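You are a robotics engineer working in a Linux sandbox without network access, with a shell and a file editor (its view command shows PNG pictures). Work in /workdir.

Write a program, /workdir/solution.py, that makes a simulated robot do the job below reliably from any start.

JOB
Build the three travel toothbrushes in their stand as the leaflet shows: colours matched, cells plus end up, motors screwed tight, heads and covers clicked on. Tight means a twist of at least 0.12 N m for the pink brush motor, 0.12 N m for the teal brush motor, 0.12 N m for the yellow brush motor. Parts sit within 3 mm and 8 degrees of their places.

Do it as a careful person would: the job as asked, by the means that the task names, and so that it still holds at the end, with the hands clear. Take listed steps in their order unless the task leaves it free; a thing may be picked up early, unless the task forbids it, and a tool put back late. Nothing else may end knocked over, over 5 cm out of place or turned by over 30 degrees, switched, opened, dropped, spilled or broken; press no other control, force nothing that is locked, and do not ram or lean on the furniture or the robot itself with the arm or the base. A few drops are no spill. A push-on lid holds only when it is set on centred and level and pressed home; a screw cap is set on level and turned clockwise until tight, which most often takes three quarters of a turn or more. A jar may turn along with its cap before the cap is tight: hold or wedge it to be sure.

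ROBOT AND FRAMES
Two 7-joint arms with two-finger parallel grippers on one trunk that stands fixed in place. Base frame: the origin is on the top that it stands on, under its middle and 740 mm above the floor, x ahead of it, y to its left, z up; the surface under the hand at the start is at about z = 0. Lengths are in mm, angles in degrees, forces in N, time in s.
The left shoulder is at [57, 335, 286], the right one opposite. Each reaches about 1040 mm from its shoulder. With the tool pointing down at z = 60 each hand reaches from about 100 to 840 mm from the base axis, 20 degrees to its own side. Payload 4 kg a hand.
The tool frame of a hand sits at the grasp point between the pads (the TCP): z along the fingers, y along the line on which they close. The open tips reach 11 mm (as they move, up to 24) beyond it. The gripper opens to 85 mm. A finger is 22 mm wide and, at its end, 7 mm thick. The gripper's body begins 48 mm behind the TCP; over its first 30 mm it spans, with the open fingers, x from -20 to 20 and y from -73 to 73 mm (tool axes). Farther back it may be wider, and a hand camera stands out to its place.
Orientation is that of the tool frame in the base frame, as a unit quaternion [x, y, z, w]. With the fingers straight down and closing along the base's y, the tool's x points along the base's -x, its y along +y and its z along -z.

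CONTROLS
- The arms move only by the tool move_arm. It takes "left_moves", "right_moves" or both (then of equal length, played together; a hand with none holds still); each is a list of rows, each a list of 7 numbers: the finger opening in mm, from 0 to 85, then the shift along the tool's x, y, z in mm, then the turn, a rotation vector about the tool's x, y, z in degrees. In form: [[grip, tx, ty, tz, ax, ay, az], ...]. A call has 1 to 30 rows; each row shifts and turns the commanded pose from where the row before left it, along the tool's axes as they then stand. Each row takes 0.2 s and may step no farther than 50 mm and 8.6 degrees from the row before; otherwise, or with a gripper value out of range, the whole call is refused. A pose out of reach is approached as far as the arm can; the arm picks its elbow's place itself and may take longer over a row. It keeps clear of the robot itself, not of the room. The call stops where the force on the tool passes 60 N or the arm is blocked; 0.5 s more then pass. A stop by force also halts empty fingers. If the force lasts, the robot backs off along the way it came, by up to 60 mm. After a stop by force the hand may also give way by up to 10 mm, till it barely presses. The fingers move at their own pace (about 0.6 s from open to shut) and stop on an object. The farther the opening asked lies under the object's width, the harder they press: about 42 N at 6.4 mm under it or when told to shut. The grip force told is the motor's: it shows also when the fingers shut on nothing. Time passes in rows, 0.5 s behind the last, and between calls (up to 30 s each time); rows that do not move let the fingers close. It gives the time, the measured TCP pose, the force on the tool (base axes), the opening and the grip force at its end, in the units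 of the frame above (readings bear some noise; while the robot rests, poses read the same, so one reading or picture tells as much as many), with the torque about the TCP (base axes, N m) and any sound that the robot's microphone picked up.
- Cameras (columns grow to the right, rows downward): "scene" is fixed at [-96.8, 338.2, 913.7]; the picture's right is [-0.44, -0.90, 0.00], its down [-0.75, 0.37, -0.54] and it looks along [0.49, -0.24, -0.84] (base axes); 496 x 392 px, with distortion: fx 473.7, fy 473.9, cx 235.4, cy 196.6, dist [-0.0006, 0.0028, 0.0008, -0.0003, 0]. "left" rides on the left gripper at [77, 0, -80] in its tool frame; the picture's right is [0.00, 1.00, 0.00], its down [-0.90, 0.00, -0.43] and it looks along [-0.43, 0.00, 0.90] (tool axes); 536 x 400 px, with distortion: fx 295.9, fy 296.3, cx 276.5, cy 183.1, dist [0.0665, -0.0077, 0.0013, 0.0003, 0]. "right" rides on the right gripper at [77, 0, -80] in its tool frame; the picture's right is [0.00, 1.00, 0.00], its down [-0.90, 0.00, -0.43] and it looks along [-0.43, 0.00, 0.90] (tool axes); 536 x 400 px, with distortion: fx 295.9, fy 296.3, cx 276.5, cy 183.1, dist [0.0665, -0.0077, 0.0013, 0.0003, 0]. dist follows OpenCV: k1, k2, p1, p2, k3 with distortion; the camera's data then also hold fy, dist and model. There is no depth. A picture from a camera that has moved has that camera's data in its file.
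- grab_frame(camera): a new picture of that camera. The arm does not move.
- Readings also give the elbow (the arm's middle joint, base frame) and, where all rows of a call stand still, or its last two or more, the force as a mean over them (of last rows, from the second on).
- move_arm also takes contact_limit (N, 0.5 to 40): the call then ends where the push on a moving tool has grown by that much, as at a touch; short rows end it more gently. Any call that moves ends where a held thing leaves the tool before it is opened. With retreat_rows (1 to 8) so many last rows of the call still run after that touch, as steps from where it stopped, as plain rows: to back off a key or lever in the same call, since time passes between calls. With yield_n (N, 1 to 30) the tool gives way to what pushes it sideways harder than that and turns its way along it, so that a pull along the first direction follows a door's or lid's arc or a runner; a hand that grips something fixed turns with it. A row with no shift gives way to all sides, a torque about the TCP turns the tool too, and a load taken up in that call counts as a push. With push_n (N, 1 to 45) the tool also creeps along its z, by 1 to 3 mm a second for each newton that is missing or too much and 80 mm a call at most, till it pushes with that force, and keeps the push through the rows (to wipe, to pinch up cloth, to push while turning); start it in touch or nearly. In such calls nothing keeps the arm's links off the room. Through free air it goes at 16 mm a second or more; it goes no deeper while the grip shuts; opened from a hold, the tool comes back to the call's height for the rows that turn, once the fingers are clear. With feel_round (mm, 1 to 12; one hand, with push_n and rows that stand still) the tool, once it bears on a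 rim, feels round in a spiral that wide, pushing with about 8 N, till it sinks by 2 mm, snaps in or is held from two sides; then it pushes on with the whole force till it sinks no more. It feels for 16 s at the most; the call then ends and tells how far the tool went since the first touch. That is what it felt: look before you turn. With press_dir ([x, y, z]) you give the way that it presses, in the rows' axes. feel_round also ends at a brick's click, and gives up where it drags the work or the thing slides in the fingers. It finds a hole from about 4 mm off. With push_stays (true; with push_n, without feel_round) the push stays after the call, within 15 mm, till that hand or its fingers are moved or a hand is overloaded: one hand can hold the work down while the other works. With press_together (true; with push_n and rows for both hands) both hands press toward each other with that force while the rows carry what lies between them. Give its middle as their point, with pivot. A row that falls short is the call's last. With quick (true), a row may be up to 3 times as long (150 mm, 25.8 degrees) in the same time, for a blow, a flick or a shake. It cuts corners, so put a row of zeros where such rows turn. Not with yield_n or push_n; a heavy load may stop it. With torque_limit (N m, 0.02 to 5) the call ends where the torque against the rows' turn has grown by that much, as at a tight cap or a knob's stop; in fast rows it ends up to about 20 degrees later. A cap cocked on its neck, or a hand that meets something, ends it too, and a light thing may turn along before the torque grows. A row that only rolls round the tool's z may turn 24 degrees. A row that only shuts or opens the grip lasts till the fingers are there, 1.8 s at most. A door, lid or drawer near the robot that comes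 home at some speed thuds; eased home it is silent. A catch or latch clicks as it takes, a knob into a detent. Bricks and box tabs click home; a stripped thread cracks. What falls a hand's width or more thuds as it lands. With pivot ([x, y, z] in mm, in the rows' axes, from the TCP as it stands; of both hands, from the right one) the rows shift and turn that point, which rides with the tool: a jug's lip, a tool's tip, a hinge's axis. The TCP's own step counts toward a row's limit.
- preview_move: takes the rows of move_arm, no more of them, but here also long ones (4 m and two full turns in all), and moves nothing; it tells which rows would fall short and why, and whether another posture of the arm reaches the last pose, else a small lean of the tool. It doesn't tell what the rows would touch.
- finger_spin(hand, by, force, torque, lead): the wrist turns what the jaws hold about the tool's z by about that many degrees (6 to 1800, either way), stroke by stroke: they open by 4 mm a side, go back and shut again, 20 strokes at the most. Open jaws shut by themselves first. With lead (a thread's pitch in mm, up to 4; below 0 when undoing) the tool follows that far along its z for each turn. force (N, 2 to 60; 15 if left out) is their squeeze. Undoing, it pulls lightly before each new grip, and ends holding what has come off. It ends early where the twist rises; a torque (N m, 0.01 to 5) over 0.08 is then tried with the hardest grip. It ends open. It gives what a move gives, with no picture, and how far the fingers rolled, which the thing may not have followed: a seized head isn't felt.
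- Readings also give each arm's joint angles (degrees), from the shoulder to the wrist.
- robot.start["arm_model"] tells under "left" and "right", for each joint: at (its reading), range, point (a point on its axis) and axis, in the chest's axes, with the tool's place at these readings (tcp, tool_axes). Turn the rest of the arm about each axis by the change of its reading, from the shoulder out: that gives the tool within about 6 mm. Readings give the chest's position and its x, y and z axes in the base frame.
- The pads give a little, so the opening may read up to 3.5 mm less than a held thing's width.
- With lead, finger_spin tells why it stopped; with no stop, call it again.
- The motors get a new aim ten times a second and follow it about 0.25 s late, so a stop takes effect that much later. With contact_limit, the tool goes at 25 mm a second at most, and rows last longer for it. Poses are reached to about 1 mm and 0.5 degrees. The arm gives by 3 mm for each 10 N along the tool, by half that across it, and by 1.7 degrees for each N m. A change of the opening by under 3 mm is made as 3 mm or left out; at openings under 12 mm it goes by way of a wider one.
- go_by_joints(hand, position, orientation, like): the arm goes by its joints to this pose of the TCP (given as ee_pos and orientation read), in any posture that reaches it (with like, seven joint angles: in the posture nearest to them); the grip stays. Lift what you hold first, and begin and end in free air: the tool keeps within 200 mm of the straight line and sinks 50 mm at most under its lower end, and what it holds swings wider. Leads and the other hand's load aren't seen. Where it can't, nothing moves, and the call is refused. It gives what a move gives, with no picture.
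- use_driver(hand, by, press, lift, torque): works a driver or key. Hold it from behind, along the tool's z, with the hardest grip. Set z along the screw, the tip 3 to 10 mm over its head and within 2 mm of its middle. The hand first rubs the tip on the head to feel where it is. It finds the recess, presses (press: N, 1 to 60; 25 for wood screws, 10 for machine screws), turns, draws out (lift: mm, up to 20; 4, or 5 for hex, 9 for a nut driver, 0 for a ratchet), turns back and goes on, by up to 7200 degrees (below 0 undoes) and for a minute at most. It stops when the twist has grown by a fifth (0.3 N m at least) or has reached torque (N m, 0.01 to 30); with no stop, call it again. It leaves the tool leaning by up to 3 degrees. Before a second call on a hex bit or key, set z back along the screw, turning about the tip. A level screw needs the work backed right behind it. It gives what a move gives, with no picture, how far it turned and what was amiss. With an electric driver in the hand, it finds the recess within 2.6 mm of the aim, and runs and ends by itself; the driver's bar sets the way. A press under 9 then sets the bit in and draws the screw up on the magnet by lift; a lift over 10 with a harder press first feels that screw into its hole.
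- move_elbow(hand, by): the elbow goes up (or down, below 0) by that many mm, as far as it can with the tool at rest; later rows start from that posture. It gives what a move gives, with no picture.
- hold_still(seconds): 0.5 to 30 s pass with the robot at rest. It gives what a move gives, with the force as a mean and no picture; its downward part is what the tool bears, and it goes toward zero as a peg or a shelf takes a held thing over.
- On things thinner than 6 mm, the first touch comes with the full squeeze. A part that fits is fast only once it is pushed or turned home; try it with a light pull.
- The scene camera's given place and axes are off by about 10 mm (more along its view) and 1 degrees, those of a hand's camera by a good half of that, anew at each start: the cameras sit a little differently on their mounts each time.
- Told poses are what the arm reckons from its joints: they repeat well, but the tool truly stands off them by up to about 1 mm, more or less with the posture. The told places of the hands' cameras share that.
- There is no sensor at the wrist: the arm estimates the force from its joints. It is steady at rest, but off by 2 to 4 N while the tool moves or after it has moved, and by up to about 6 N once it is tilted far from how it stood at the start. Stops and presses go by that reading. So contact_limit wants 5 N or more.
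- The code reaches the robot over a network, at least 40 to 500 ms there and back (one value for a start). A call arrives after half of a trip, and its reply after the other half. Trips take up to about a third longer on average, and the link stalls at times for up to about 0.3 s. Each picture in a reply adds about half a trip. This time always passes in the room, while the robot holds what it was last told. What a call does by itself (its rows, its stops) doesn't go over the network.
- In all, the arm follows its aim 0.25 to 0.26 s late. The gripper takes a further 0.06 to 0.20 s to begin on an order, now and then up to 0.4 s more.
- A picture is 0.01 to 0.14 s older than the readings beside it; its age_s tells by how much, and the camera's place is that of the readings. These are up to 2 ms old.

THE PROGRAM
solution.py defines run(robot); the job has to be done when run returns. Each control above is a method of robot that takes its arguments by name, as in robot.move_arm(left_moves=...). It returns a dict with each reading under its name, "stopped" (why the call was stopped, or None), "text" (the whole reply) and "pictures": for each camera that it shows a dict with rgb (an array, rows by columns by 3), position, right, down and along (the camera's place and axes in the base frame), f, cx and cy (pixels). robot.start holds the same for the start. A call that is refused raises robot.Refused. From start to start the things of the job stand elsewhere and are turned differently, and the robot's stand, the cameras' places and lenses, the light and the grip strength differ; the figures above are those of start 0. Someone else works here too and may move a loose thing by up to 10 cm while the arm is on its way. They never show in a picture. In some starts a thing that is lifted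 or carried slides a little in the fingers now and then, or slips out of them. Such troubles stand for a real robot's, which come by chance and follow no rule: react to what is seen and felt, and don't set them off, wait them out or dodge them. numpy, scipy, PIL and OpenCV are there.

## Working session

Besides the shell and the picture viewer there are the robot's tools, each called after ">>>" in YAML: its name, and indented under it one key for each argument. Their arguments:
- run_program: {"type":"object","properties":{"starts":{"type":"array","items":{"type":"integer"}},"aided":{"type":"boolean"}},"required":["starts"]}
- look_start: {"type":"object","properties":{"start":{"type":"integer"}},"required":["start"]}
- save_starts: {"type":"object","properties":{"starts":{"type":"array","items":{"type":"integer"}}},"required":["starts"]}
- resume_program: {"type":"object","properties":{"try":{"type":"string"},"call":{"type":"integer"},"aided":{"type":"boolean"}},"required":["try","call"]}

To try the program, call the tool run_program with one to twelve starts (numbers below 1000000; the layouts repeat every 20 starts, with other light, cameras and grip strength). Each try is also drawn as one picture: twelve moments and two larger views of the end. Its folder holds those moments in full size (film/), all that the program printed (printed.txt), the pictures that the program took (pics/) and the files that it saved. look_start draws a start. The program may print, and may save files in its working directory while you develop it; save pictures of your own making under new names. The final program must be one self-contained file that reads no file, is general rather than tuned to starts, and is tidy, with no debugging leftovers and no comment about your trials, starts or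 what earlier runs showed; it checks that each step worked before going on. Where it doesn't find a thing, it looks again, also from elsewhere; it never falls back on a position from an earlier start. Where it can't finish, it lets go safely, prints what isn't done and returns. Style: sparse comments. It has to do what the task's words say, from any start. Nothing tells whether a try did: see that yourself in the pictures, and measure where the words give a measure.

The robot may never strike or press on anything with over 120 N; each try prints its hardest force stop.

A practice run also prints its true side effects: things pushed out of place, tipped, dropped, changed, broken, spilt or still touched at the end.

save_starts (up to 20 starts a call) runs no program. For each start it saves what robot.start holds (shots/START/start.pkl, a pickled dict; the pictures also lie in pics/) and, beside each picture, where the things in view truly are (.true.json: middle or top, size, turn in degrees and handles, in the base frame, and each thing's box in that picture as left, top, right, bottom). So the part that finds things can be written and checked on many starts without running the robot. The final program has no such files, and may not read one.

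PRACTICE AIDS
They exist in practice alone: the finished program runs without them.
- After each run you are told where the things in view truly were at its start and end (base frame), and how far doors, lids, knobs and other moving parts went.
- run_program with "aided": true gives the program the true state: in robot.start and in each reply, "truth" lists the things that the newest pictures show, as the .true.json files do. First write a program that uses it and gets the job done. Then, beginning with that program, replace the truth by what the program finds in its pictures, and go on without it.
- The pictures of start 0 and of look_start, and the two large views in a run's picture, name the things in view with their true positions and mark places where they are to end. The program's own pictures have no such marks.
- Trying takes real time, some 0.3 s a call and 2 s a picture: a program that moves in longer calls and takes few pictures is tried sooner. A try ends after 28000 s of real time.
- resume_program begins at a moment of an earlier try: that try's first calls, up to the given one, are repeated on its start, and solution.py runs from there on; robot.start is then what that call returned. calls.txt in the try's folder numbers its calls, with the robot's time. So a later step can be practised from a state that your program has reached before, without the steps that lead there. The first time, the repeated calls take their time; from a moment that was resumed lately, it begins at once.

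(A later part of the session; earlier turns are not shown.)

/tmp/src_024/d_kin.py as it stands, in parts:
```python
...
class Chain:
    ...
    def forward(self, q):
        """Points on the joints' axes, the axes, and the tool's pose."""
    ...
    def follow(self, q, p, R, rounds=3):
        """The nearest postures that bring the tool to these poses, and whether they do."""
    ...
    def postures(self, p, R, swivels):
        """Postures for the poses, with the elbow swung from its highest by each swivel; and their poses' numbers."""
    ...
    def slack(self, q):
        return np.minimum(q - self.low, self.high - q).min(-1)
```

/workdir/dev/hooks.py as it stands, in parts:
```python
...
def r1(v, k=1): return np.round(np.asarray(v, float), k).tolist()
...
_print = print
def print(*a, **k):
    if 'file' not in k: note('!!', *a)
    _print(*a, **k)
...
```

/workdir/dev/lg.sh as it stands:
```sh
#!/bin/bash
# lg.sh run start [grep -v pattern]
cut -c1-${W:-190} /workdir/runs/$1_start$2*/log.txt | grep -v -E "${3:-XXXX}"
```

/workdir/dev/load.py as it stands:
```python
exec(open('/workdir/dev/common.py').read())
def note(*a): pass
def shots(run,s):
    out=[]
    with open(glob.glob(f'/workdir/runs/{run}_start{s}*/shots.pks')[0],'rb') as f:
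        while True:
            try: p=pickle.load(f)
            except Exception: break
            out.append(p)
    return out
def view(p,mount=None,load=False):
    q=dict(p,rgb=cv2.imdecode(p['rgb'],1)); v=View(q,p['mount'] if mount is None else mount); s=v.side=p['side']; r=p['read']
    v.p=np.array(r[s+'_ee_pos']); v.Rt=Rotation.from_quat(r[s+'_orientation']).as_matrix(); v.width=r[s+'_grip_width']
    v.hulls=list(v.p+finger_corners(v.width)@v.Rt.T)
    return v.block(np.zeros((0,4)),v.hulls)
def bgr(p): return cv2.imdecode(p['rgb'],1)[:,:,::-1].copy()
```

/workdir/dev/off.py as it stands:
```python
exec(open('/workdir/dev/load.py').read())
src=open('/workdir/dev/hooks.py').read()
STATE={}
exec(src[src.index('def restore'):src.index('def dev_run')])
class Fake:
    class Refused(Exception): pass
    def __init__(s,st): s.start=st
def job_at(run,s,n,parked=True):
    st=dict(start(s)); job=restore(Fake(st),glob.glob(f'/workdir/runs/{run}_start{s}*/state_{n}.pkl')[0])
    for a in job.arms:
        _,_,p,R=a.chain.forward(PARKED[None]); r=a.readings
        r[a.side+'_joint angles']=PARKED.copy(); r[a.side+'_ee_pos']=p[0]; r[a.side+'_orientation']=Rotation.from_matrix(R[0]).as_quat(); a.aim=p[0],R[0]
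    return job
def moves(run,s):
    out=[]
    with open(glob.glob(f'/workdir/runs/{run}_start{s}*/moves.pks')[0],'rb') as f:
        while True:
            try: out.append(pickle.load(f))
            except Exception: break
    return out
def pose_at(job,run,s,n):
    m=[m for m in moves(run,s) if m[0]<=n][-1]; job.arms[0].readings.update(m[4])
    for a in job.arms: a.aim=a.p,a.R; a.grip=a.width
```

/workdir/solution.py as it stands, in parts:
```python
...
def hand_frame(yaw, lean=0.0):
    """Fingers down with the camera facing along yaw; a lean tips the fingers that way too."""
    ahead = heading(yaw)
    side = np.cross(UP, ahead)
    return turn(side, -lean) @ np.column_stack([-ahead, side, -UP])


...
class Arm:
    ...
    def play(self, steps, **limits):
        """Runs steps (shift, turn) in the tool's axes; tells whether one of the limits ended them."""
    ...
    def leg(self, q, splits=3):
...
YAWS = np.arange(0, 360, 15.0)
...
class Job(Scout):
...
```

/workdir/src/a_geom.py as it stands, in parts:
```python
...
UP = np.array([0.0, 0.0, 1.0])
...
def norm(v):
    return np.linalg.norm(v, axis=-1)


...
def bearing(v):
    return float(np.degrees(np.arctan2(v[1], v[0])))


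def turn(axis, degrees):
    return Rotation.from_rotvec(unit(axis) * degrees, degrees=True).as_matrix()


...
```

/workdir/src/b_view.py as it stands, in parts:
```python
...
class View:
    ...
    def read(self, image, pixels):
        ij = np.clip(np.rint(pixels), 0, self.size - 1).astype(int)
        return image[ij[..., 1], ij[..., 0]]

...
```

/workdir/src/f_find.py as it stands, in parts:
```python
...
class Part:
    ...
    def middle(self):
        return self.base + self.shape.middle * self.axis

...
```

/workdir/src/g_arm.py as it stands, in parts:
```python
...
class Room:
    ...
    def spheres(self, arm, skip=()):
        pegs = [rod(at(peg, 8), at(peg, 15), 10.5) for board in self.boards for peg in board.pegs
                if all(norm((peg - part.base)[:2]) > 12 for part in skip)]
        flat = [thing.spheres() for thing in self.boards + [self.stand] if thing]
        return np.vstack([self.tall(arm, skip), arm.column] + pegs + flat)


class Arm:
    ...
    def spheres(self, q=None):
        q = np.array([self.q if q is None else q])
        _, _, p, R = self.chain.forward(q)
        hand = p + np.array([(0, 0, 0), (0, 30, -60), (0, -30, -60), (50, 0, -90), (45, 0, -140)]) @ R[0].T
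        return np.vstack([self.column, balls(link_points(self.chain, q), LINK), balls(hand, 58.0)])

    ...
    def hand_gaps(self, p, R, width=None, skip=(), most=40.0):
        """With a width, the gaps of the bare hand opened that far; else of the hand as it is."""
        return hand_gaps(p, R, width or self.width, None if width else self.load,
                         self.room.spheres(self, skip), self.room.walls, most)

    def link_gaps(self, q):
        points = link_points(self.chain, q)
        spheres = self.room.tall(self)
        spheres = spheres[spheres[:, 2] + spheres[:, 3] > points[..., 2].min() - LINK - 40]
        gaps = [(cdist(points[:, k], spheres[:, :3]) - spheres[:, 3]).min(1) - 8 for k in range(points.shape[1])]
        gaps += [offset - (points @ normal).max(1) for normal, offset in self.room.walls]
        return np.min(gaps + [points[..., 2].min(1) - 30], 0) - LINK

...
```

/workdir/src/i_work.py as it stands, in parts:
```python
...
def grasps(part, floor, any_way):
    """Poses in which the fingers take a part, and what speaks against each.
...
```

```bash
cd /workdir; for s in 16 17 18 9 10 11 19; do echo == $s; grep -h "gauge cover" runs/026_start$s/log.txt | cut -c1-80 | awk '{print $4,$5,$6}' | tr '\n' ';'; echo; done; for s in 18 10; do echo == $s; grep -n -B8 -A3 '!!' runs/026_start$s/log.txt | cut -c1-200; done
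```

```text
== 16
92.3 0.79 169;91.2 0.79 168;85.7 0.32 168;92.6 0.84 170;91.2 0.85 168;87.6 0.18 167;92.2 0.83 169;91.1 0.8 169;
== 17
92.5 0.77 169;90.9 0.77 167;92.4 0.89 167;91.2 0.86 169;92.5 0.86 168;91.2 0.85 168;
== 18
92.4 0.79 170;91.1 0.8 168;92.2 0.89 168;91.2 0.88 169;85.1 0.26 168;92.3 0.85 169;90.6 0.87 169;
== 9
91.8 0.78 164;90.6 0.76 168;92.2 0.81 171;90.6 0.8 169;92.6 0.83 169;91.3 0.83 168;
== 10
85.2 0.26 168;92.6 0.8 168;91.1 0.82 168;92.6 0.8 170;91.1 0.86 168;92.4 0.82 170;91.0 0.83 168;
== 11
92.6 0.7 169;91.2 0.81 169;92.9 0.69 170;91.4 0.83 167;92.5 0.86 168;91.7 0.82 171;
== 19
85.9 0.3 168;85.5 0.3 168;86.0 0.3 168;85.6 0.28 168;85.9 0.3 168;86.0 0.3 168;
== 18
18-[271|35|129]    TRUE [('handle', [0.1, -0.6], 4.0, 0, -121.0)]
19-[271|35|129] checkpoint 129
20-[271|35|129] == handle yellow brush
21-[271|36|129]   plan yellow handle left 0.8 True
22-[287|37|137]    refind yellow handle [536.1, -48.5, 28.4] [-0.0, 0.0, 1.0] 0.97 0.91
23-[296|37|143]    at grasp [-0.6, 0.2, -0.1] 0.84 0.95 lean 0.1
24-[297|37|144]    width 24.4 18.6
25-[304|38|148] call go_by_joints ['heard: thud', 'stopped (left hand): the held thing left the tool; the commanded pose is now the measured one']
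26:[304|38|148] !! yellow brush, handle: the part slipped out of the fingers
27-[304|38|148] 
28-[313|38|155]    measure yellow brush [443.4, 120.0, 62.0] [0.0, -0.0] 1.0 124
29-[313|38|155]    gauge handle 2.3 0.07 96
--
129-[896|90|495] checkpoint 495
130-[896|90|495] == ring pink brush
131-[896|91|495]   plan ring right 2.0 True
132-[919|91|501]    refind ring [718.8, 16.4, 18.3] [-0.01, 0.0, 1.0] 0.89 0.66
133-[928|92|508]    at grasp [-0.5, 0.1, 0.1] 0.45 0.48 lean 14.5
134-[929|92|509]    width 26.9 17.8
135-[943|93|519]    measure pink brush [304.0, 131.3, 61.2] [0.2, 0.5] 0.98 244
136-[945|93|522]    load [2.0, -0.1, 0.7, 0.0, -1.2, -0.0, 0.0] amount 0.67 match 0.59 0.11 101 width 26.9
137:[945|93|522] !! pink brush, ring: the ring has slid in the fingers
138-[945|93|522] 
139-[948|94|524]    set down 0.7 [437.6, 280.1, 26.8]
140-[970|95|538]    measure pink brush [303.6, 131.6, 61.8] [-0.8, 0.3] 0.92 250
--
155-[1039|98|581] checkpoint 581
156-[1039|98|581] == motor teal brush
157-[1039|98|581]   plan teal motor right 3.4 True
158-[1054|99|588]    refind teal motor [260.8, 261.8, 13.3] [-0.09, -1.0, 0.02] 0.7 0.88
159-[1065|99|593]    at grasp [-0.1, -0.4, -0.3] 0.73 0.95 lean 59.0
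160-[1067|99|594]    width 25.5 28.4
161-[1082|100|604]    measure teal brush [373.5, 126.2, 61.7] [-0.0, 0.8] 0.87 251
162-[1087|101|608]    load [0.3, -0.3, 0.1, -0.0, -1.2, 0.0, -0.0] amount 0.15 match 0.7 0.52 102 width 25.5
163:[1089|101|609] !! teal brush, motor: the right hand doesn't get to its place
164-[1089|101|609] 
165-[1092|103|611]    set down 3.2 [587.6, 200.0, 27.8]
166-[1120|103|628]    measure teal brush [373.3, 125.5, 115.0] [-0.3, -0.2] 0.99 191
--
369-[2177|142|1255]    TRUE [('cell', [0.3, -0.5], 8.0, 0, 136.0), ('ring', [0.3, -0.6], 48.0, 0, -153.0), ('handle', [-0.7, 0.5], 4.0, 0, 30.0)]
370-[2177|142|1255] checkpoint 1255
371-[2177|142|1255] == cover pink brush
372-[2177|142|1255]   plan pink cover left 3.3 True
373-[2187|142|1261]    refind pink cover [302.0, 7.2, 12.7] [0.66, -0.75, -0.02] 0.82 0.8
374-[2197|143|1266]    at grasp [-0.2, -0.1, -0.3] 0.82 0.82 lean 61.2
375-[2198|143|1267]    width 25.5 17.0
376-[2201|143|1270] call move_arm ['stopped in row 5 (left hand): the held thing left the tool; the commanded pose is now the measured one']
377:[2201|143|1270] !! pink brush, cover: the part slipped out of the fingers
378-[2201|143|1270] 
379-[2214|143|1278]    measure pink brush [304.4, 131.2, 176.3] [-0.2, 0.3] 0.97 309
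380-[2214|143|1278]    gauge cover 85.1 0.26 168
--
397-[2400|149|1373]    push [304.2, 133.5, 200.5] [-0.1, -1.4, 10.9]
398-[2401|149|1374]    push [304.2, 133.1, 200.3] [-1.3, -1.1, 18.0]
399-[2402|149|1375] call move_arm ['heard: snap']
400-[2402|149|1375]    push [304.1, 133.1, 199.6] [-2.0, -1.7, 20.1]
401-[2416|150|1385]    measure pink brush [305.4, 131.7, 175.7] [-0.0, 0.4] 0.9 304
402-[2416|150|1385]    gauge cover 90.6 0.87 169
403-[2416|150|1385]    TRUE [('handle', [-0.4, 0.2], 4.0, 0, -57.0), ('cell', [-0.4, -0.8], 8.0, 0, -117.0), ('ring', [-0.4, 0.1], 48.0, 0, -141.0), ('motor', [-0.4, -0.1], 52.0, 0, 180.0), ('head', [
404-[2416|150|1385] checkpoint 1385
405:[2416|150|1385] !! DONE
406-[2430|150|1388] memory 349
== 10
163-[970|78|568]    measure teal brush [240.5, 7.7, 119.4] [1.8, 1.4] 0.91 192
164-[970|78|568]    gauge motor 52.3 0.92 132
165-[970|78|568]    TRUE [('handle', [0.3, 0.5], 4.0, 0, 114.0), ('cell', [1.3, 1.5], 8.0, 0, -20.0), ('ring', [-0.3, 1.0], 48.0, 0, -50.0), ('motor', [-1.3, -0.8], 52.0, 0, -15.0)]
166-[970|78|568] checkpoint 568
167-[970|78|568] == motor yellow brush
168-[970|79|568]   plan yellow motor right 3.6 True
169-[979|79|574]    refind yellow motor [243.6, -214.4, 12.3] [-0.55, 0.83, 0.0] 0.98 0.91
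170-[995|79|582]    at grasp [0.0, 0.0, 0.0] 0.0 0.0 lean 44.9
171:[995|79|582] !! yellow brush, motor: the yellow motor isn't between the fingers
172-[995|79|582] 
173-[1014|80|593]    measure yellow brush [221.1, -64.2, 115.0] [-1.5, -0.6] 0.99 193
174-[1014|80|593]    gauge motor 51.9 0.11 133
--
211-[1209|86|700]    TRUE [('cell', [0.1, -1.0], 8.0, 0, 147.0), ('ring', [0.7, -0.4], 48.0, 0, -26.0), ('handle', [0.1, -0.0], 4.0, 0, -20.0)]
212-[1209|86|700] checkpoint 700
213-[1209|86|700] == motor pink brush
214-[1209|86|700]   plan pink motor left 4.6 True
215-[1227|86|706]    refind pink motor [185.5, -366.7, 12.6] [0.17, 0.99, 0.01] 0.82 0.93
216-[1244|87|715]    at grasp [-0.1, -0.9, -0.2] 0.75 0.95 lean 44.7
217-[1246|87|716]    width 25.6 27.5
218-[1256|88|720] call go_by_joints ['heard: thud', 'stopped (left hand): the held thing left the tool; the commanded pose is now the measured one']
219:[1256|88|720] !! pink brush, motor: the part slipped out of the fingers
220-[1256|88|720] 
221-[1266|88|728]    measure pink brush [249.0, 73.2, 114.9] [-1.9, -0.4] 1.0 192
222-[1266|88|728]    gauge motor 51.5 0.14 132
--
308-[1760|112|1009]    push [252.9, 72.1, 131.7] [1.0, 1.9, 20.4]
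309-[1774|113|1019]    measure pink brush [251.0, 74.6, 168.0] [-0.5, 0.6] 0.87 286
310-[1774|113|1019]    gauge head 101.3 1.0 72
311-[1774|113|1019]    TRUE [('handle', [-0.0, 0.7], 4.0, 0, 176.0), ('cell', [-0.0, -0.3], 8.0, 0, -58.0), ('ring', [0.1, -0.5], 48.0, 0, -85.0), ('motor', [0.3, 0.2], 52.0, 0, -22.0), ('head', [0.7,
312-[1774|113|1019] checkpoint 1019
313-[1774|113|1019] == cover teal brush
314-[1774|113|1019]   plan teal cover left 3.5 True
315-[1787|114|1026]    refind teal cover [57.2, -128.0, 12.2] [-0.99, -0.11, -0.01] 0.73 0.68
316:[1787|116|1026] !! teal brush, cover: the left arm finds no clear way
317-[1787|116|1026] 
318-[1810|116|1035]    measure teal brush [236.6, 4.6, 177.1] [-0.4, 0.0] 0.83 363
319-[1810|116|1035]    gauge cover 85.2 0.26 168
--
375-[2125|127|1223]    push [251.4, 76.6, 200.8] [-3.2, -0.3, 15.9]
376-[2127|127|1224]    push [252.1, 77.2, 200.8] [-3.0, -1.0, 22.9]
377-[2128|127|1225] call move_arm ['heard: snap']
378-[2128|127|1225]    push [251.7, 76.1, 199.6] [-2.3, -0.7, 29.2]
379-[2142|127|1235]    measure pink brush [252.1, 74.7, 176.6] [-0.0, 0.6] 0.86 361
380-[2142|127|1235]    gauge cover 91.0 0.83 168
381-[2142|127|1235]    TRUE [('handle', [-0.1, 0.8], 4.0, 0, 176.0), ('cell', [-0.1, -0.2], 8.0, 0, -57.0), ('ring', [-0.1, 0.7], 48.0, 0, -84.0), ('motor', [-0.1, 0.3], 52.0, 0, -21.0), ('head', [-0.
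382-[2142|127|1235] checkpoint 1235
383:[2142|127|1235] !! DONE
384-[2151|127|1238] memory 350
```

```bash
cd /workdir; cat > /tmp/t30.py <<'E'
exec(open('/workdir/dev/off.py').read())
M=moves('026',15)
for m in M:
    if 770<=m[0]<=790:
        n,name,kw,a,b,_=m
        rows=kw.get('right_moves')
        print(n,name,rows and (len(rows),np.round(rows[0],1).tolist()),b['right_joint angles'],b['right_elbow'],b['right_ee_pos'],b['right_grip_width'],b.get('stopped'))
print(b['left_joint angles'],b['left_elbow'])
job=job_at('026',15,718); a=job.arms[1]
print(a.chain.low,a.chain.high,a.chain.signs,a.chain.shoulder,a.chain.upper,a.chain.fore,a.chain.hand)
E
python3 /tmp/t30.py; grep -h "out of reach" runs/026_start15/calls.txt | head -3; sed -n 783,787p runs/026_start15/calls.txt | cut -c1-400
```

```text
770 go_by_joints None [52.8, 47.2, -18.6, 56.5, -16.1, 82.9, -78.6] [250.1, -89.0, 572.9] [208.2, 240.4, 242.2] 42.2 None
771 go_by_joints None [8.9, -0.8, -25.4, 58.1, -13.5, 94.6, -4.3] [52.1, -337.0, 707.0] [343.4, -44.0, 609.5] 42.2 None
772 go_by_joints None [55.7, 58.3, -81.9, 48.3, 60.8, 105.0, 89.3] [269.0, -43.0, 513.1] [184.1, 247.0, 290.3] 42.2 None
773 go_by_joints None [50.6, 68.6, -83.4, 64.8, 68.1, 93.6, 80.1] [316.1, -36.0, 444.9] [183.4, 246.8, 160.0] 42.2 None
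774 move_arm (1, [42.0, -0.0, 0.0, 0.0, 0.0, 0.0, -0.0]) [50.5, 68.6, -83.5, 64.8, 68.1, 93.6, 80.2] [316.1, -36.0, 444.9] [183.4, 246.8, 160.5] 42.2 None
775 move_arm (15, [42.0, 0.0, -0.0, 4.7, 0.0, 0.0, 0.0]) [49.6, 73.5, -80.7, 69.3, 71.4, 87.7, 77.8] [328.2, -31.2, 412.0] [184.1, 247.2, 94.5] 42.2 None
776 move_arm (2, [42.0, 0.3, -0.3, 0.4, 0.0, 0.0, 0.0]) [49.6, 73.5, -80.7, 69.3, 71.4, 87.7, 77.7] [328.2, -31.2, 412.0] [184.1, 247.2, 94.4] 42.2 None
777 move_arm (2, [42.0, 0.3, -0.3, 0.3, 0.0, 0.0, 0.0]) [49.6, 73.4, -80.7, 69.6, 71.4, 87.6, 77.5] [329.0, -30.9, 411.9] [183.2, 246.3, 94.1] 42.2 None
778 move_arm (2, [42.0, -0.6, 0.3, 0.0, 0.0, 0.0, 0.0]) [49.5, 73.4, -80.7, 69.4, 71.4, 87.6, 77.7] [329.0, -32.0, 411.9] [184.2, 246.6, 94.0] 42.2 None
779 move_arm (2, [19.0, 0.0, 0.0, 0.0, 0.0, 0.0, 0.0]) [49.5, 73.4, -80.7, 69.4, 71.4, 87.6, 77.7] [328.8, -30.9, 412.0] [184.2, 246.5, 94.0] 25.6 None
780 move_arm (6, [19.0, 0.0, -0.0, 2.0, 0.0, 0.0, 0.0]) [49.6, 73.4, -80.5, 69.3, 71.3, 87.4, 77.8] [328.0, -31.0, 412.0] [184.1, 247.4, 93.6] 25.6 None
781 move_arm (4, [19.0, 0.0, -0.3, 1.5, 0.0, 0.0, 0.0]) [49.5, 73.3, -80.4, 69.6, 71.4, 87.1, 77.7] [329.0, -32.1, 412.0] [184.1, 247.5, 93.5] 25.6 None
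782 move_arm (3, [19.0, 0.1, -0.7, 1.2, 0.0, 0.0, 0.0]) [49.5, 73.3, -80.4, 69.8, 71.4, 87.0, 77.5] [329.0, -32.0, 412.9] [184.0, 247.5, 93.5] 25.6 None
783 move_arm (11, [19.0, 0.0, 0.0, 0.0, 0.0, 0.0, 18.0]) [52.7, 63.2, -60.3, 70.1, 53.9, 74.5, 49.5] [293.1, -38.0, 479.9] [183.9, 247.5, 93.2] 25.6 None
784 move_arm (2, [19.0, -0.0, 0.0, -0.5, 0.0, 0.0, 0.0]) [52.6, 63.2, -60.3, 70.2, 53.9, 74.4, 49.5] [293.0, -39.0, 480.0] [183.8, 247.5, 93.2] 25.6 None
785 move_arm (2, [35.6, 0.0, 0.0, 0.0, 0.0, 0.0, 0.0]) [52.7, 63.1, -60.2, 70.2, 53.7, 74.4, 49.5] [293.1, -38.9, 481.0] [183.6, 247.2, 93.3] 35.2 None
786 move_arm (14, [35.6, -0.0, 0.1, -17.1, 0.0, 0.0, 0.0]) [52.8, 60.7, -61.2, 67.4, 51.1, 78.7, 51.6] [286.9, -45.1, 497.1] [184.3, 245.5, 129.3] 35.2 None
787 move_arm (2, [35.6, -0.0, -0.0, -0.5, 0.0, 0.0, 0.0]) [52.8, 60.7, -61.2, 67.4, 51.1, 78.7, 51.7] [287.1, -45.0, 496.0] [184.4, 245.3, 128.8] 35.2 None
788 move_arm (14, [35.6, -0.0, -0.1, -17.1, 0.0, 0.0, 0.0]) [52.8, 60.7, -61.2, 67.4, 51.1, 78.7, 51.7] [287.1, -45.0, 496.0] [184.4, 245.4, 128.9] 35.2 None
789 move_arm (2, [35.6, -0.0, -0.0, -0.5, 0.0, 0.0, 0.0]) [52.8, 60.7, -61.2, 67.4, 51.1, 78.7, 51.7] [287.1, -45.0, 496.0] [184.4, 245.4, 128.9] 35.2 None
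790 move_arm (14, [35.6, -0.0, -0.1, -17.1, 0.0, 0.0, 0.0]) [52.8, 60.7, -61.2, 67.4, 51.1, 78.7, 51.7] [287.1, -45.0, 496.0] [184.4, 245.4, 128.9] 35.2 None
[5.3, -5.0, -1.9, 60.0, -0.7, 105.0, 90.6] [24.1, 338.9, 705.1]
[-175. -126. -175.    2. -175. -117. -175.] [175. 126. 175. 145. 175. 117. 175.] [ 1.  1. -1.  1. -1.  1. -1.] [  59.868 -330.124  285.7  ] 420.76275240409024 314.4349861197911 309.50001495202355
783 1303.0 s move_arm
784 1304.0 s move_arm
785 1305.6 s move_arm
786 1306.7 s move_arm
787 1307.7 s move_arm
```

```bash
cd /workdir; grep -h stroke runs/026_start*/log.txt | cut -c1-170 | awk 'NR%6==2' | head -40; ls runs/026_start15 runs/026_start15/film
```

```text
[893|78|522]    stroke [24.0, 42.0, -56.0, 114.0, 46.0, 50.0, 44.0] [95.0, 35.0, 48.0, 117.0, -37.0, 45.0, -54.0] links [182.5, 114.4] sunk 1.2 [-4.1, -1.8, 17.3] -0.04
[1136|85|658]    stroke [99.0, 39.0, 48.0, 109.0, -38.0, 49.0, -47.0] [32.0, 47.0, -58.0, 106.0, 49.0, 56.0, 53.0] links [84.1, 181.3] sunk 2.3 [2.8, 3.0, 17.6] -0.05
[1475|101|832]    stroke [92.0, 30.0, 53.0, 128.0, -39.0, 40.0, -40.0] [15.0, 34.0, -53.0, 126.0, 44.0, 41.0, 51.0] links [145.6, 182.0] sunk 1.4 [1.1, 2.1, 16.2] -0.09
[1172|93|613]    stroke [77.0, 55.0, 70.0, 98.0, -56.0, 69.0, -22.0] [5.0, 55.0, -62.0, 95.0, 53.0, 64.0, 68.0] links [147.8, 182.8] sunk 1.3 [-4.4, 1.9, 17.2] 0.0
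[1536|110|807]    stroke [81.0, 61.0, 73.0, 88.0, -59.0, 76.0, -31.0] [15.0, 57.0, -59.0, 85.0, 52.0, 68.0, 66.0] links [122.9, 182.5] sunk 1.5 [-1.1, 0.4, 15.6] -0.1
[1738|115|919]    stroke [67.0, 44.0, 57.0, 105.0, -45.0, 56.0, -35.0] [-1.0, 47.0, -54.0, 102.0, 46.0, 56.0, 63.0] links [183.9, 182.7] sunk 0.9 [-2.9, 0.4, 17.5] -0.01
[926|74|554]    stroke [44.0, 69.0, -72.0, 69.0, 64.0, 82.0, 42.0] [97.0, 60.0, 59.0, 72.0, -51.0, 74.0, -69.0] links [107.8, 39.7] sunk 1.4 [-0.7, -5.3, 16.3] -0.11
[1110|78|666]    stroke [44.0, 59.0, -47.0, 67.0, 42.0, 70.0, 45.0] [87.0, 58.0, 51.0, 70.0, -44.0, 72.0, -82.0] links [97.9, 97.0] sunk 1.3 [-3.8, -1.5, 17.2] -0.22
[1204|98|664]    stroke [74.0, 54.0, 70.0, 100.0, -55.0, 68.0, -18.0] [1.0, 54.0, -62.0, 97.0, 53.0, 64.0, 71.0] links [160.4, 182.2] sunk 1.7 [-4.8, 2.0, 13.5] 0.09
[1558|117|851]    stroke [77.0, 41.0, 56.0, 112.0, -44.0, 52.0, -28.0] [6.0, 44.0, -55.0, 109.0, 46.0, 52.0, 66.0] links [169.6, 182.4] sunk 0.9 [-0.2, 0.1, 15.1] 0.05
[1746|121|961]    stroke [59.0, 50.0, 51.0, 88.0, -43.0, 63.0, -13.0] [2.0, 55.0, -55.0, 85.0, 49.0, 65.0, 98.0] links [183.9, 183.3] sunk 0.8 [1.7, -0.1, 15.1] 0.07
[1378|98|645]    stroke [-6.0, 33.0, -39.0, 118.0, 32.0, 40.0, 21.0] [61.0, 36.0, 56.0, 121.0, -42.0, 46.0, -83.0] links [183.0, 182.4] sunk 1.0 [-2.4, 0.3, 16.2] 0.05
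[1595|102|747]    stroke [-19.0, 46.0, -57.0, 107.0, 48.0, 55.0, 60.0] [49.0, 39.0, 49.0, 109.0, -39.0, 50.0, -40.0] links [183.3, 182.2] sunk 1.7 [-1.7, -0.1, 16.9] 0.02
[1802|106|849]    stroke [-13.0, 38.0, -62.0, 127.0, 50.0, 46.0, 36.0] [63.0, 26.0, 44.0, 130.0, -32.0, 35.0, -56.0] links [183.4, 181.8] sunk 1.9 [-1.5, -2.8, 20.2] 0.19
[1330|114|721]    stroke [65.0, 33.0, 46.0, 118.0, -35.0, 43.0, -12.0] [-7.0, 44.0, -61.0, 115.0, 50.0, 52.0, 83.0] links [184.3, 183.7] sunk 1.1 [-5.5, 1.5, 15.6] 0.44
[1505|118|831]    stroke [64.0, 44.0, 57.0, 106.0, -45.0, 56.0, -32.0] [-4.0, 46.0, -54.0, 103.0, 46.0, 55.0, 65.0] links [184.0, 182.3] sunk 1.7 [-5.0, 4.3, 15.2] -0.01
[1705|123|941]    stroke [87.0, 37.0, 69.0, 129.0, -50.0, 48.0, -14.0] [-5.0, 40.0, -64.0, 126.0, 53.0, 48.0, 56.0] links [141.1, 181.6] sunk 1.4 [-0.1, 3.3, 18.4] 0.13
[1453|114|770]    stroke [83.0, 36.0, 55.0, 120.0, -42.0, 46.0, -48.0] [7.0, 41.0, -57.0, 117.0, 47.0, 48.0, 43.0] links [159.6, 181.5] sunk 1.9 [-2.5, 0.5, 16.2] -0.15
[1642|118|878]    stroke [96.0, 51.0, 72.0, 111.0, -55.0, 64.0, -31.0] [16.0, 48.0, -60.0, 108.0, 51.0, 57.0, 50.0] links [64.5, 181.9] sunk 1.8 [-1.2, 4.5, 16.1] -0.01
[1818|123|978]    stroke [81.0, 37.0, 66.0, 127.0, -48.0, 48.0, -14.0] [-9.0, 43.0, -68.0, 125.0, 54.0, 51.0, 57.0] links [164.7, 182.7] sunk 0.9 [-5.8, 0.5, 20.7] -0.06
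[1026|85|546]    stroke [79.0, 49.0, 64.0, 104.0, -51.0, 61.0, -24.0] [3.0, 56.0, -67.0, 101.0, 57.0, 65.0, 61.0] links [149.9, 181.5] sunk 1.4 [-0.8, 2.9, 13.7] 0.09
[1223|89|665]    stroke [66.0, 50.0, 55.0, 91.0, -46.0, 63.0, -44.0] [7.0, 53.0, -53.0, 89.0, 46.0, 62.0, 63.0] links [183.3, 182.0] sunk 1.2 [-3.6, 2.4, 14.3] 0.26
[1481|98|804]    stroke [93.0, 52.0, 77.0, 114.0, -58.0, 66.0, -36.0] [12.0, 44.0, -55.0, 111.0, 47.0, 52.0, 44.0] links [78.6, 182.0] sunk 1.2 [0.7, 6.8, 11.2] 0.03
runs/026_start15:
calls.txt
film
film.png
log.txt
moves.pks
pics
printed.txt
shots.pks
solution.py
state_130.pkl
state_172.pkl
state_217.pkl
state_265.pkl
state_312.pkl
state_354.pkl
state_394.pkl
state_432.pkl
state_478.pkl
state_607.pkl
state_718.pkl
state_85.pkl

runs/026_start15/film:
00_0s.png
01_46s.png
02_82s.png
03_131s.png
04_210s.png
05_294s.png
06_459s.png
07_633s.png
08_835s.png
09_978s.png
10_1144s.png
11_1319s.png
```

```bash
cd /workdir; cat > /tmp/t31.py <<'E'
exec(open('/workdir/dev/off.py').read())
job=job_at('026',15,718); a=job.arms[1]; l=job.arms[0]
for n in (774,782,783,786):
    pose_at(job,'026',15,n)
    sp=l.spheres()
    print(n,a.p,bearing(-a.R[:,0]),'gap other',hand_gaps(a.p[None],a.R[None],a.width,None,sp,[],200)[0],'col',hand_gaps(a.p[None],a.R[None],a.width,None,l.column,[],200)[0], 'links',a.link_gaps(a.q[None]))
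pose_at(job,'026',15,782)
for t in range(0,181,18):
    R=a.R@turn(UP,t); print(t,bearing(-R[:,0]),hand_gaps(a.p[None],R[None],a.width,None,l.spheres(),[],200)[0])
print(job.room.walls, l.chain.shoulder)
# is the swing predicted by follow?
for run,s in (('026',15),('026',9),('026',16)):
  job=job_at(run,s,sorted(int(f.split('_')[-1][:-4]) for f in glob.glob(f'/workdir/runs/{run}_start{s}/state_*.pkl'))[0])
  k=0
  for n,name,kw,a0,b,_ in moves(run,s):
    for arm in job.arms:
        rows=kw.get(arm.side+'_moves')
        if rows and abs(abs(rows[0][6])-18)<1e-6 and k<5:
            k+=1
            q=np.array([a0[arm.side+'_joint angles']]); _,_,p,R=arm.chain.forward(q)
            for r in rows:
                R=R@turn(UP,r[6]); q,g=arm.chain.follow(q,p,R)
            print(s,n,a0[arm.side+'_joint angles'],'->',b[arm.side+'_joint angles'],'pred',q[0].round(0))
E
python3 /tmp/t31.py
```

```text
774 [183.4 246.8 160.5] 14.932213612912618 gap other [12] col [12] links [44.49411409]
782 [184.  247.5  93.5] 14.931358182612149 gap other [11] col [11] links [40.42377054]
783 [183.9 247.5  93.2] -19.923581887995805 gap other [-7] col [-7] links [40.78942047]
786 [184.3 245.5 129.3] -19.922955113241752 gap other [-6] col [-6] links [43.25777006]
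0 14.931358182612149 [11]
18 -3.0687957214614747 [-6]
36 -21.068665497891697 [-8]
54 -39.068300892418776 [-9]
72 -57.067841170473606 [-6]
90 -75.06746192453492 [0]
108 -93.067308011609 [24]
126 -111.06743822560335 [19]
144 -129.0678028339609 [20]
162 -147.06826256721453 [20]
180 -165.06864181720783 [32]
[(array([1., 0., 0.]), np.float64(750.6775984952242))] [ 60.132 329.876 285.7  ]
15 543 [61.5, 51.1, -19.4, 70.1, 17.3, 61.5, 67.4] -> [97.2, 59.9, 58.9, 72.2, -50.4, 74.4, -69.3] pred [ 83.  51.  25.  71. -21.  62. -87.]
15 546 [97.4, 59.7, 58.9, 72.4, -50.1, 74.1, -69.5] -> [43.3, 69.1, -72.7, 69.8, 64.4, 81.9, 42.1] pred [ 81.  50.  20.  72. -18.  61.  91.]
15 554 [43.7, 69.0, -72.2, 69.4, 64.1, 81.7, 42.1] -> [97.2, 60.0, 59.1, 72.1, -50.6, 74.5, -69.1] pred [  52.   56.  -42.   70.   38.   67. -125.]
15 557 [97.2, 59.8, 58.9, 72.3, -50.5, 74.3, -69.1] -> [43.4, 69.2, -72.6, 69.6, 64.3, 81.8, 42.2] pred [ 81.  50.  21.  71. -18.  62.  91.]
15 565 [43.7, 69.0, -72.1, 69.2, 63.8, 81.7, 42.2] -> [97.2, 60.0, 59.0, 71.9, -50.4, 74.4, -69.3] pred [  52.   56.  -42.   70.   37.   67. -125.]
9 536 [40.5, 34.3, 0.4, 103.1, -0.7, 41.7, -69.7] -> [2.6, 55.7, -67.5, 101.4, 57.6, 64.6, 60.5] pred [ 10.  45. -48. 102.  41.  52.  73.]
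9 539 [2.3, 55.4, -67.6, 101.7, 57.5, 64.2, 60.5] -> [79.1, 49.4, 64.6, 104.5, -51.4, 61.5, -24.3] pred [ 23.  37. -25. 102.  21.  44. -89.]
9 546 [78.7, 49.0, 64.2, 104.0, -51.3, 61.4, -24.4] -> [3.0, 55.7, -67.4, 100.9, 57.2, 65.2, 60.6] pred [ 53.  35.  19. 103. -16.  44. 125.]
9 549 [2.9, 55.4, -67.4, 101.1, 56.9, 65.3, 60.7] -> [79.3, 49.3, 64.6, 104.2, -51.0, 61.5, -25.1] pred [ 24.  37. -25. 102.  21.  45. -90.]
9 557 [78.6, 49.0, 64.0, 104.2, -51.3, 61.0, -24.5] -> [2.9, 55.8, -67.6, 101.4, 57.9, 64.9, 59.7] pred [ 53.  35.  19. 103. -16.  44. 124.]
16 654 [35.6, 36.6, 0.9, 98.1, -0.6, 45.5, -64.6] -> [0.5, 54.3, -62.4, 97.0, 53.3, 63.8, 70.4] pred [  7.  46. -47.  97.  40.  55.  81.]
16 657 [0.4, 54.1, -62.3, 97.1, 53.5, 63.6, 70.5] -> [74.5, 54.7, 70.1, 100.0, -55.8, 67.9, -17.8] pred [ 23.  38. -19.  98.  16.  46. -79.]
16 664 [74.2, 54.5, 69.8, 99.5, -55.1, 68.2, -18.2] -> [0.6, 54.4, -62.5, 96.6, 53.1, 64.2, 70.9] pred [ 53.  38.  28.  99. -22.  49. 135.]
16 667 [0.3, 54.1, -62.4, 97.2, 53.4, 63.5, 70.6] -> [74.4, 54.5, 69.8, 99.9, -55.7, 67.8, -17.6] pred [ 23.  38. -19.  98.  16.  46. -79.]
16 673 [74.0, 54.4, 69.6, 99.6, -55.2, 67.9, -18.0] -> [0.8, 54.7, -62.7, 96.3, 53.3, 64.7, 70.5] pred [ 53.  38.  27.  99. -22.  48. 135.]
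```

View /workdir/runs/026_start15/film/11_1319s.png

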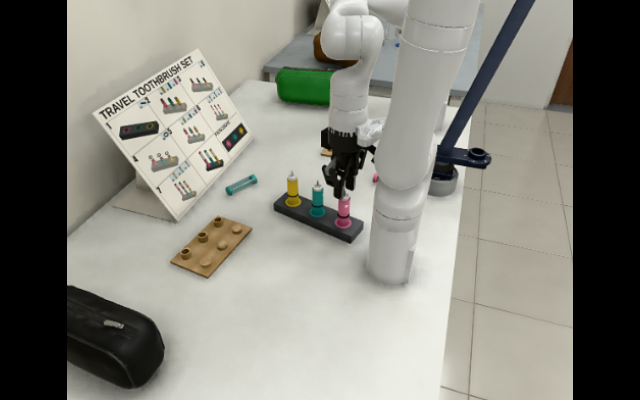

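```bash
cd /workdir; cat > /tmp/t32.py <<'E'
exec(open('/workdir/dev/off.py').read())
for d in sorted(glob.glob('/workdir/runs/02[3-6]_start*')):
    run,s=d.split('/')[-1].split('_start'); k=0
    try:
        with open(d+'/moves.pks','rb') as f:
            while True:
                n,name,kw,a0,b,_=pickle.load(f)
                for side in ('left','right'):
                    rows=kw.get(side+'_moves')
                    if rows and abs(abs(rows[0][6])-18)<1e-6 and len(rows)<8:
                        k+=1
                        if k<8: print(run,s,n,side,len(rows),a0[side+'_joint angles'],b[side+'_joint angles'])
    except Exception as e: pass
E
python3 /tmp/t32.py | head -30; W=220 dev/lg.sh 026 19 'push|felt|TRUE|measure' | tail -32
```

```text
[2164|142|1195]    refind teal cover [-2.1, -128.0, 13.3] [0.63, -0.78, 0.03] 0.68 0.74
[2164|144|1195] !! teal brush, cover: the teal cover is out of the hands' reach
[2164|144|1195] 
[2176|145|1202]    gauge cover 86.0 0.3 168
[2176|145|1202]   plan teal cover None inf False
[2187|145|1208]    refind teal cover [-2.0, -127.9, 13.2] [0.63, -0.78, 0.03] 0.67 0.74
[2187|148|1208] !! teal brush, cover: the teal cover is out of the hands' reach
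[2187|148|1208] 
[2199|148|1215]    gauge cover 85.6 0.28 168
[2199|148|1215]   plan teal cover None inf False
[2209|148|1221]    refind teal cover [-2.3, -127.8, 12.9] [0.63, -0.78, 0.03] 0.68 0.74
[2209|151|1221] !! teal brush, cover: the teal cover is out of the hands' reach
[2209|151|1221] 
[2222|151|1228]    gauge cover 85.9 0.3 168
[2222|152|1228]   plan teal cover None inf False
[2232|152|1234]    refind teal cover [-2.1, -128.0, 13.0] [0.63, -0.78, 0.03] 0.69 0.74
[2232|154|1234] !! teal brush, cover: the teal cover is out of the hands' reach
[2232|154|1234] 
[2244|155|1241]    gauge cover 86.0 0.3 168
[2244|155|1241]   plan teal cover None inf False
[2255|155|1247]    refind teal cover [-2.1, -127.9, 13.0] [0.63, -0.78, 0.03] 0.69 0.75
[2255|158|1247] !! teal brush, cover: the teal cover is out of the hands' reach
[2255|158|1247] 
[2255|158|1247] !! Traceback (most recent call last):
  File "solution.py", line 1993, in dev_run
    job.build(kind, brush); job.checkpoint()
    ~~~~~~~~~^^^^^^^^^^^^^
  File "solution.py", line 1893, in build
    raise Trouble(f"the {kind} of the {brush.name} isn't in place")
<run_path>.Trouble: the cover of the teal brush isn't in place

[2269|158|1253] memory 349
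```

View /workdir/runs/026_start19/film.png

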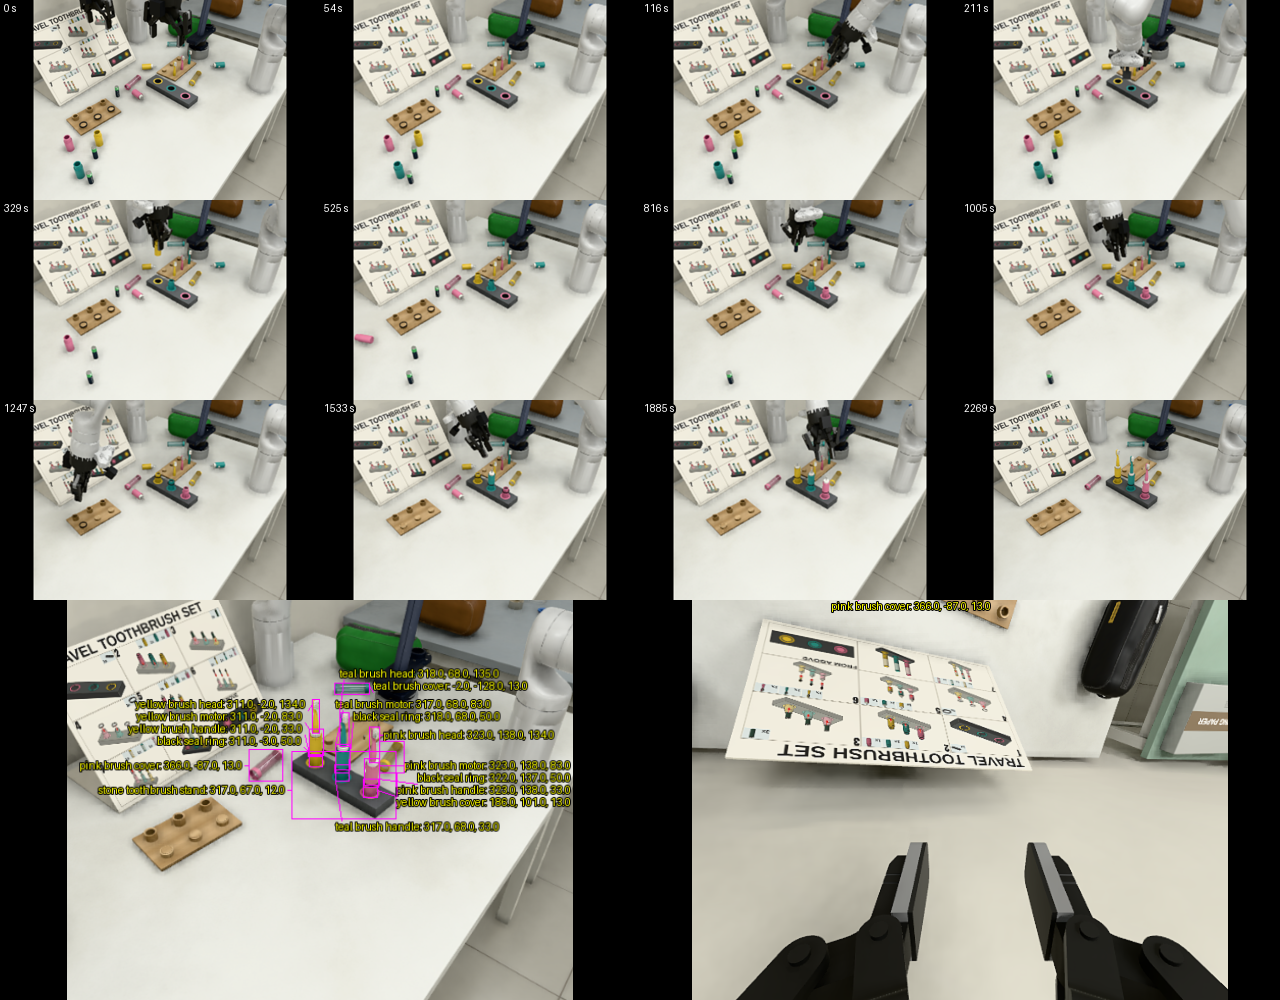

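```bash
cd /workdir; cat > /tmp/t33.py <<'E'
exec(open('/workdir/dev/off.py').read())
job=job_at('026',19,1162); room=job.room
part=[p for p in room.loose if p.name=='teal cover'][0]; print(part.middle,part.axis)
F=room.fixtures; print(len(F)); near=F[norm(F[:,:2]-part.middle[:2])<130]; print(near[near[:,3]==22].round(0)[:,:].tolist())
for arm in job.arms:
    room.busy=arm
    p,R,cost=grasps(part,0,True)
    for k in range(len(p)):
        gaps=[arm.hand_gaps(p[k:k+1]+h*UP,R[k:k+1],40,[part])[0][0] for h in (0,15,35,65,97)]
        q,_=arm.chain.postures(p[k:k+1],R[k:k+1],np.arange(-120,121,15.))
        ok=(arm.chain.slack(q)>5)&(q[:,5]>12) if len(q) else []
        l=arm.link_gaps(q[ok]).max() if np.any(ok) else None
        if min(gaps)>-8: print(arm.side,k,'yaw',round(bearing(-R[k][:,0])),'lean',round(np.degrees(np.arccos(-R[k][2,2]))),np.round(gaps),len(q),int(np.sum(ok)),l and round(l))
E
python3 /tmp/t33.py; cat > /tmp/t34.py <<'E'
exec(open('/workdir/dev/off.py').read())
S=[p for p in shots('026',19) if 1190<=p['n']<=1195]
print([(p['n'],p['stack'],p['side']) for p in S])
cv2.imwrite('/tmp/o.png',np.hstack([cv2.resize(bgr(p),None,fx=1.4,fy=1.4) for p in S[-2:]]))
E
python3 /tmp/t34.py
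```

```text
[  -1.98337965 -127.32508143   13.74335187] [ 0.62955239 -0.7767506   0.0179528 ]
1739
[[-8.0, 0.0, 100.0, 22.0], [-11.0, 0.0, 113.0, 22.0], [-14.0, 0.0, 125.0, 22.0], [-17.0, 0.0, 138.0, 22.0], [-20.0, 0.0, 151.0, 22.0], [-23.0, 0.0, 163.0, 22.0], [-26.0, 0.0, 176.0, 22.0], [-130.0, -130.0, 20.0, 22.0], [-130.0, -110.0, 20.0, 22.0], [-110.0, -190.0, 20.0, 22.0], [-110.0, -170.0, 20.0, 22.0], [-110.0, -150.0, 20.0, 22.0], [-110.0, -130.0, 20.0, 22.0], [-110.0, -110.0, 20.0, 22.0], [-110.0, -90.0, 20.0, 22.0], [-110.0, -70.0, 20.0, 22.0], [-90.0, -210.0, 20.0, 22.0], [-90.0, -190.0, 20.0, 22.0], [-90.0, -170.0, 20.0, 22.0], [-90.0, -150.0, 20.0, 22.0], [-90.0, -130.0, 20.0, 22.0], [-90.0, -110.0, 20.0, 22.0], [-90.0, -90.0, 20.0, 22.0], [-90.0, -70.0, 20.0, 22.0], [-90.0, -50.0, 20.0, 22.0], [-70.0, -210.0, 20.0, 22.0], [-70.0, -190.0, 20.0, 22.0], [-70.0, -170.0, 20.0, 22.0], [-70.0, -150.0, 20.0, 22.0], [-70.0, -130.0, 20.0, 22.0], [-70.0, -110.0, 20.0, 22.0], [-70.0, -90.0, 20.0, 22.0], [-70.0, -70.0, 20.0, 22.0], [-70.0, -50.0, 20.0, 22.0], [-130.0, -130.0, 50.0, 22.0], [-130.0, -110.0, 50.0, 22.0], [-110.0, -190.0, 50.0, 22.0], [-110.0, -170.0, 50.0, 22.0], [-110.0, -150.0, 50.0, 22.0], [-110.0, -130.0, 50.0, 22.0], [-110.0, -110.0, 50.0, 22.0], [-110.0, -90.0, 50.0, 22.0], [-110.0, -70.0, 50.0, 22.0], [-90.0, -210.0, 50.0, 22.0], [-90.0, -190.0, 50.0, 22.0], [-90.0, -170.0, 50.0, 22.0], [-90.0, -150.0, 50.0, 22.0], [-90.0, -130.0, 50.0, 22.0], [-90.0, -110.0, 50.0, 22.0], [-90.0, -90.0, 50.0, 22.0], [-90.0, -70.0, 50.0, 22.0], [-90.0, -50.0, 50.0, 22.0], [-70.0, -210.0, 50.0, 22.0], [-70.0, -190.0, 50.0, 22.0], [-70.0, -170.0, 50.0, 22.0], [-70.0, -150.0, 50.0, 22.0], [-70.0, -130.0, 50.0, 22.0], [-70.0, -110.0, 50.0, 22.0], [-70.0, -90.0, 50.0, 22.0],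 [-70.0, -70.0, 50.0, 22.0], [-70.0, -50.0, 50.0, 22.0], [-130.0, -130.0, 80.0, 22.0], [-130.0, -110.0, 80.0, 22.0], [-110.0, -190.0, 80.0, 22.0], [-110.0, -170.0, 80.0, 22.0], [-110.0, -150.0, 80.0, 22.0], [-110.0, -130.0, 80.0, 22.0], [-110.0, -110.0, 80.0, 22.0], [-110.0, -90.0, 80.0, 22.0], [-110.0, -70.0, 80.0, 22.0], [-90.0, -210.0, 80.0, 22.0], [-90.0, -190.0, 80.0, 22.0], [-90.0, -170.0, 80.0, 22.0], [-90.0, -150.0, 80.0, 22.0], [-90.0, -130.0, 80.0, 22.0], [-90.0, -110.0, 80.0, 22.0], [-90.0, -90.0, 80.0, 22.0], [-90.0, -70.0, 80.0, 22.0], [-90.0, -50.0, 80.0, 22.0], [-70.0, -210.0, 80.0, 22.0], [-70.0, -190.0, 80.0, 22.0], [-70.0, -170.0, 80.0, 22.0], [-70.0, -150.0, 80.0, 22.0], [-70.0, -130.0, 80.0, 22.0], [-70.0, -110.0, 80.0, 22.0], [-70.0, -90.0, 80.0, 22.0], [-70.0, -70.0, 80.0, 22.0], [-70.0, -50.0, 80.0, 22.0]]
left 1 yaw -51 lean 60 [2. 1. 2. 2. 1.] 30 11 -27
left 3 yaw -51 lean 45 [3. 4. 3. 3. 4.] 40 18 -28
left 4 yaw -51 lean 45 [-5. -4. -0.  7. 18.] 42 17 -26
left 6 yaw -51 lean 30 [-5. -2.  6. 16. 27.] 49 17 -21
left 8 yaw -51 lean 30 [ 5.  8. 14. 15. 15.] 48 17 -26
left 11 yaw -51 lean 15 [-5. -1.  9. 22. 33.] 56 21 18
left 41 yaw 129 lean 15 [-5. -1.  1.  2.  2.] 56 27 18
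right 1 yaw -51 lean 60 [2. 1. 2. 2. 1.] 0 0 None
right 3 yaw -51 lean 45 [3. 4. 3. 3. 4.] 0 0 None
right 4 yaw -51 lean 45 [-5. -4. -0.  7. 18.] 0 0 None
right 6 yaw -51 lean 30 [-5. -2.  6. 16. 27.] 0 0 None
right 8 yaw -51 lean 30 [ 5.  8. 14. 15. 15.] 0 0 None
right 11 yaw -51 lean 15 [-5. -1.  9. 22. 33.] 0 0 None
right 41 yaw 129 lean 15 [-5. -1.  1.  2.  2.] 0 0 None
[(1192, ['inspect', 'fetch', 'fit_on', 'build'], 'left'), (1195, ['inspect', 'fetch', 'fit_on', 'build'], 'left')]
```

View /tmp/o.png

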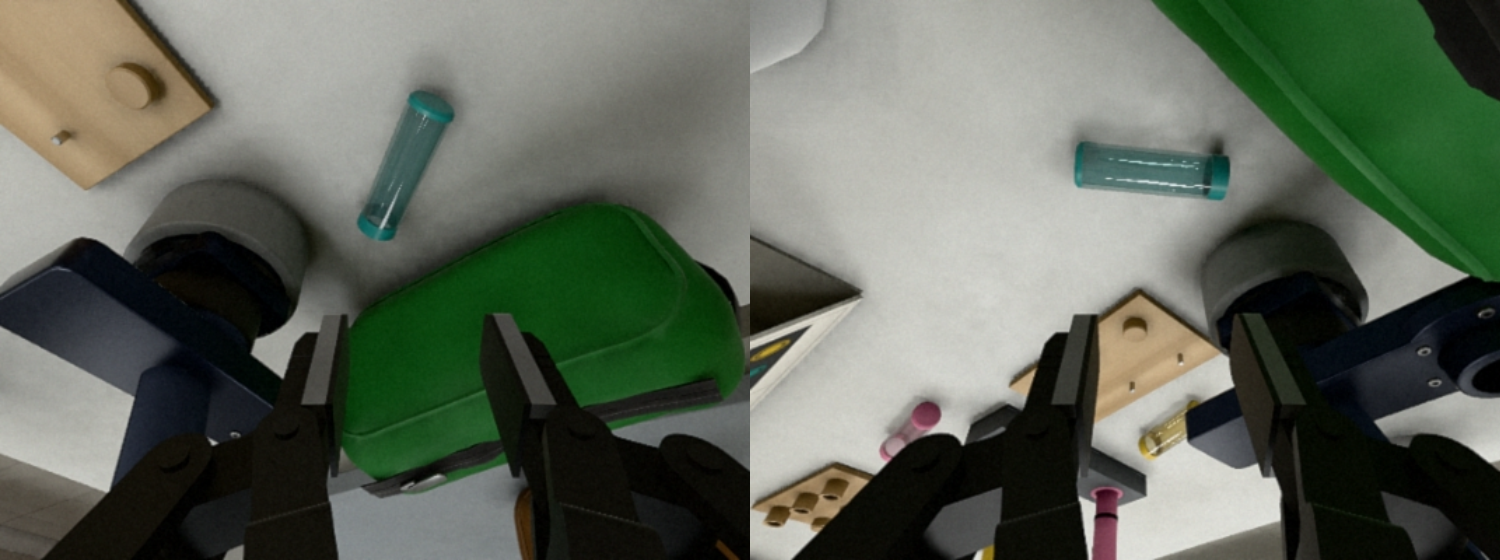

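```bash
cd /workdir; (cat src/[a-z]*.py dev/hooks.py; cat <<'E'
def run(robot):
    job = Job(robot); arm = job.arms[0]
    for deg, n in ((18,10),(12,15),(9,20),(6,30),(4,45)):
        R = np.array([hand_frame(y) for y in YAWS]); p = np.tile([430,150,400.], (24,1))
        q, k = arm.chain.postures(p, R, [0.]); g = (q[:,5] > 12) & (abs(q[:,2]) < 20); q = q[g]
        q = q[abs(q[:,6]*arm.chain.signs[6] + 75).argmin()]
        arm.leg(q)
        for way in (1,-1,1):
            q0 = arm.q; t0 = arm.readings['t']; pr = q0[None]; _,_,p,R = arm.chain.forward(pr)
            for i in range(n):
                R = R @ turn(UP, way*deg); pr,_ = arm.chain.follow(pr, p, R)
            arm.play(np.array([[0,0,0,0,0,way*deg]]*n, float))
            _print(deg, r1(q0,0), r1(arm.q,0), 'pred', r1(pr[0],0), round(arm.readings['t']-t0,1))
E
) > solution.py
```

```text
(no output)
```

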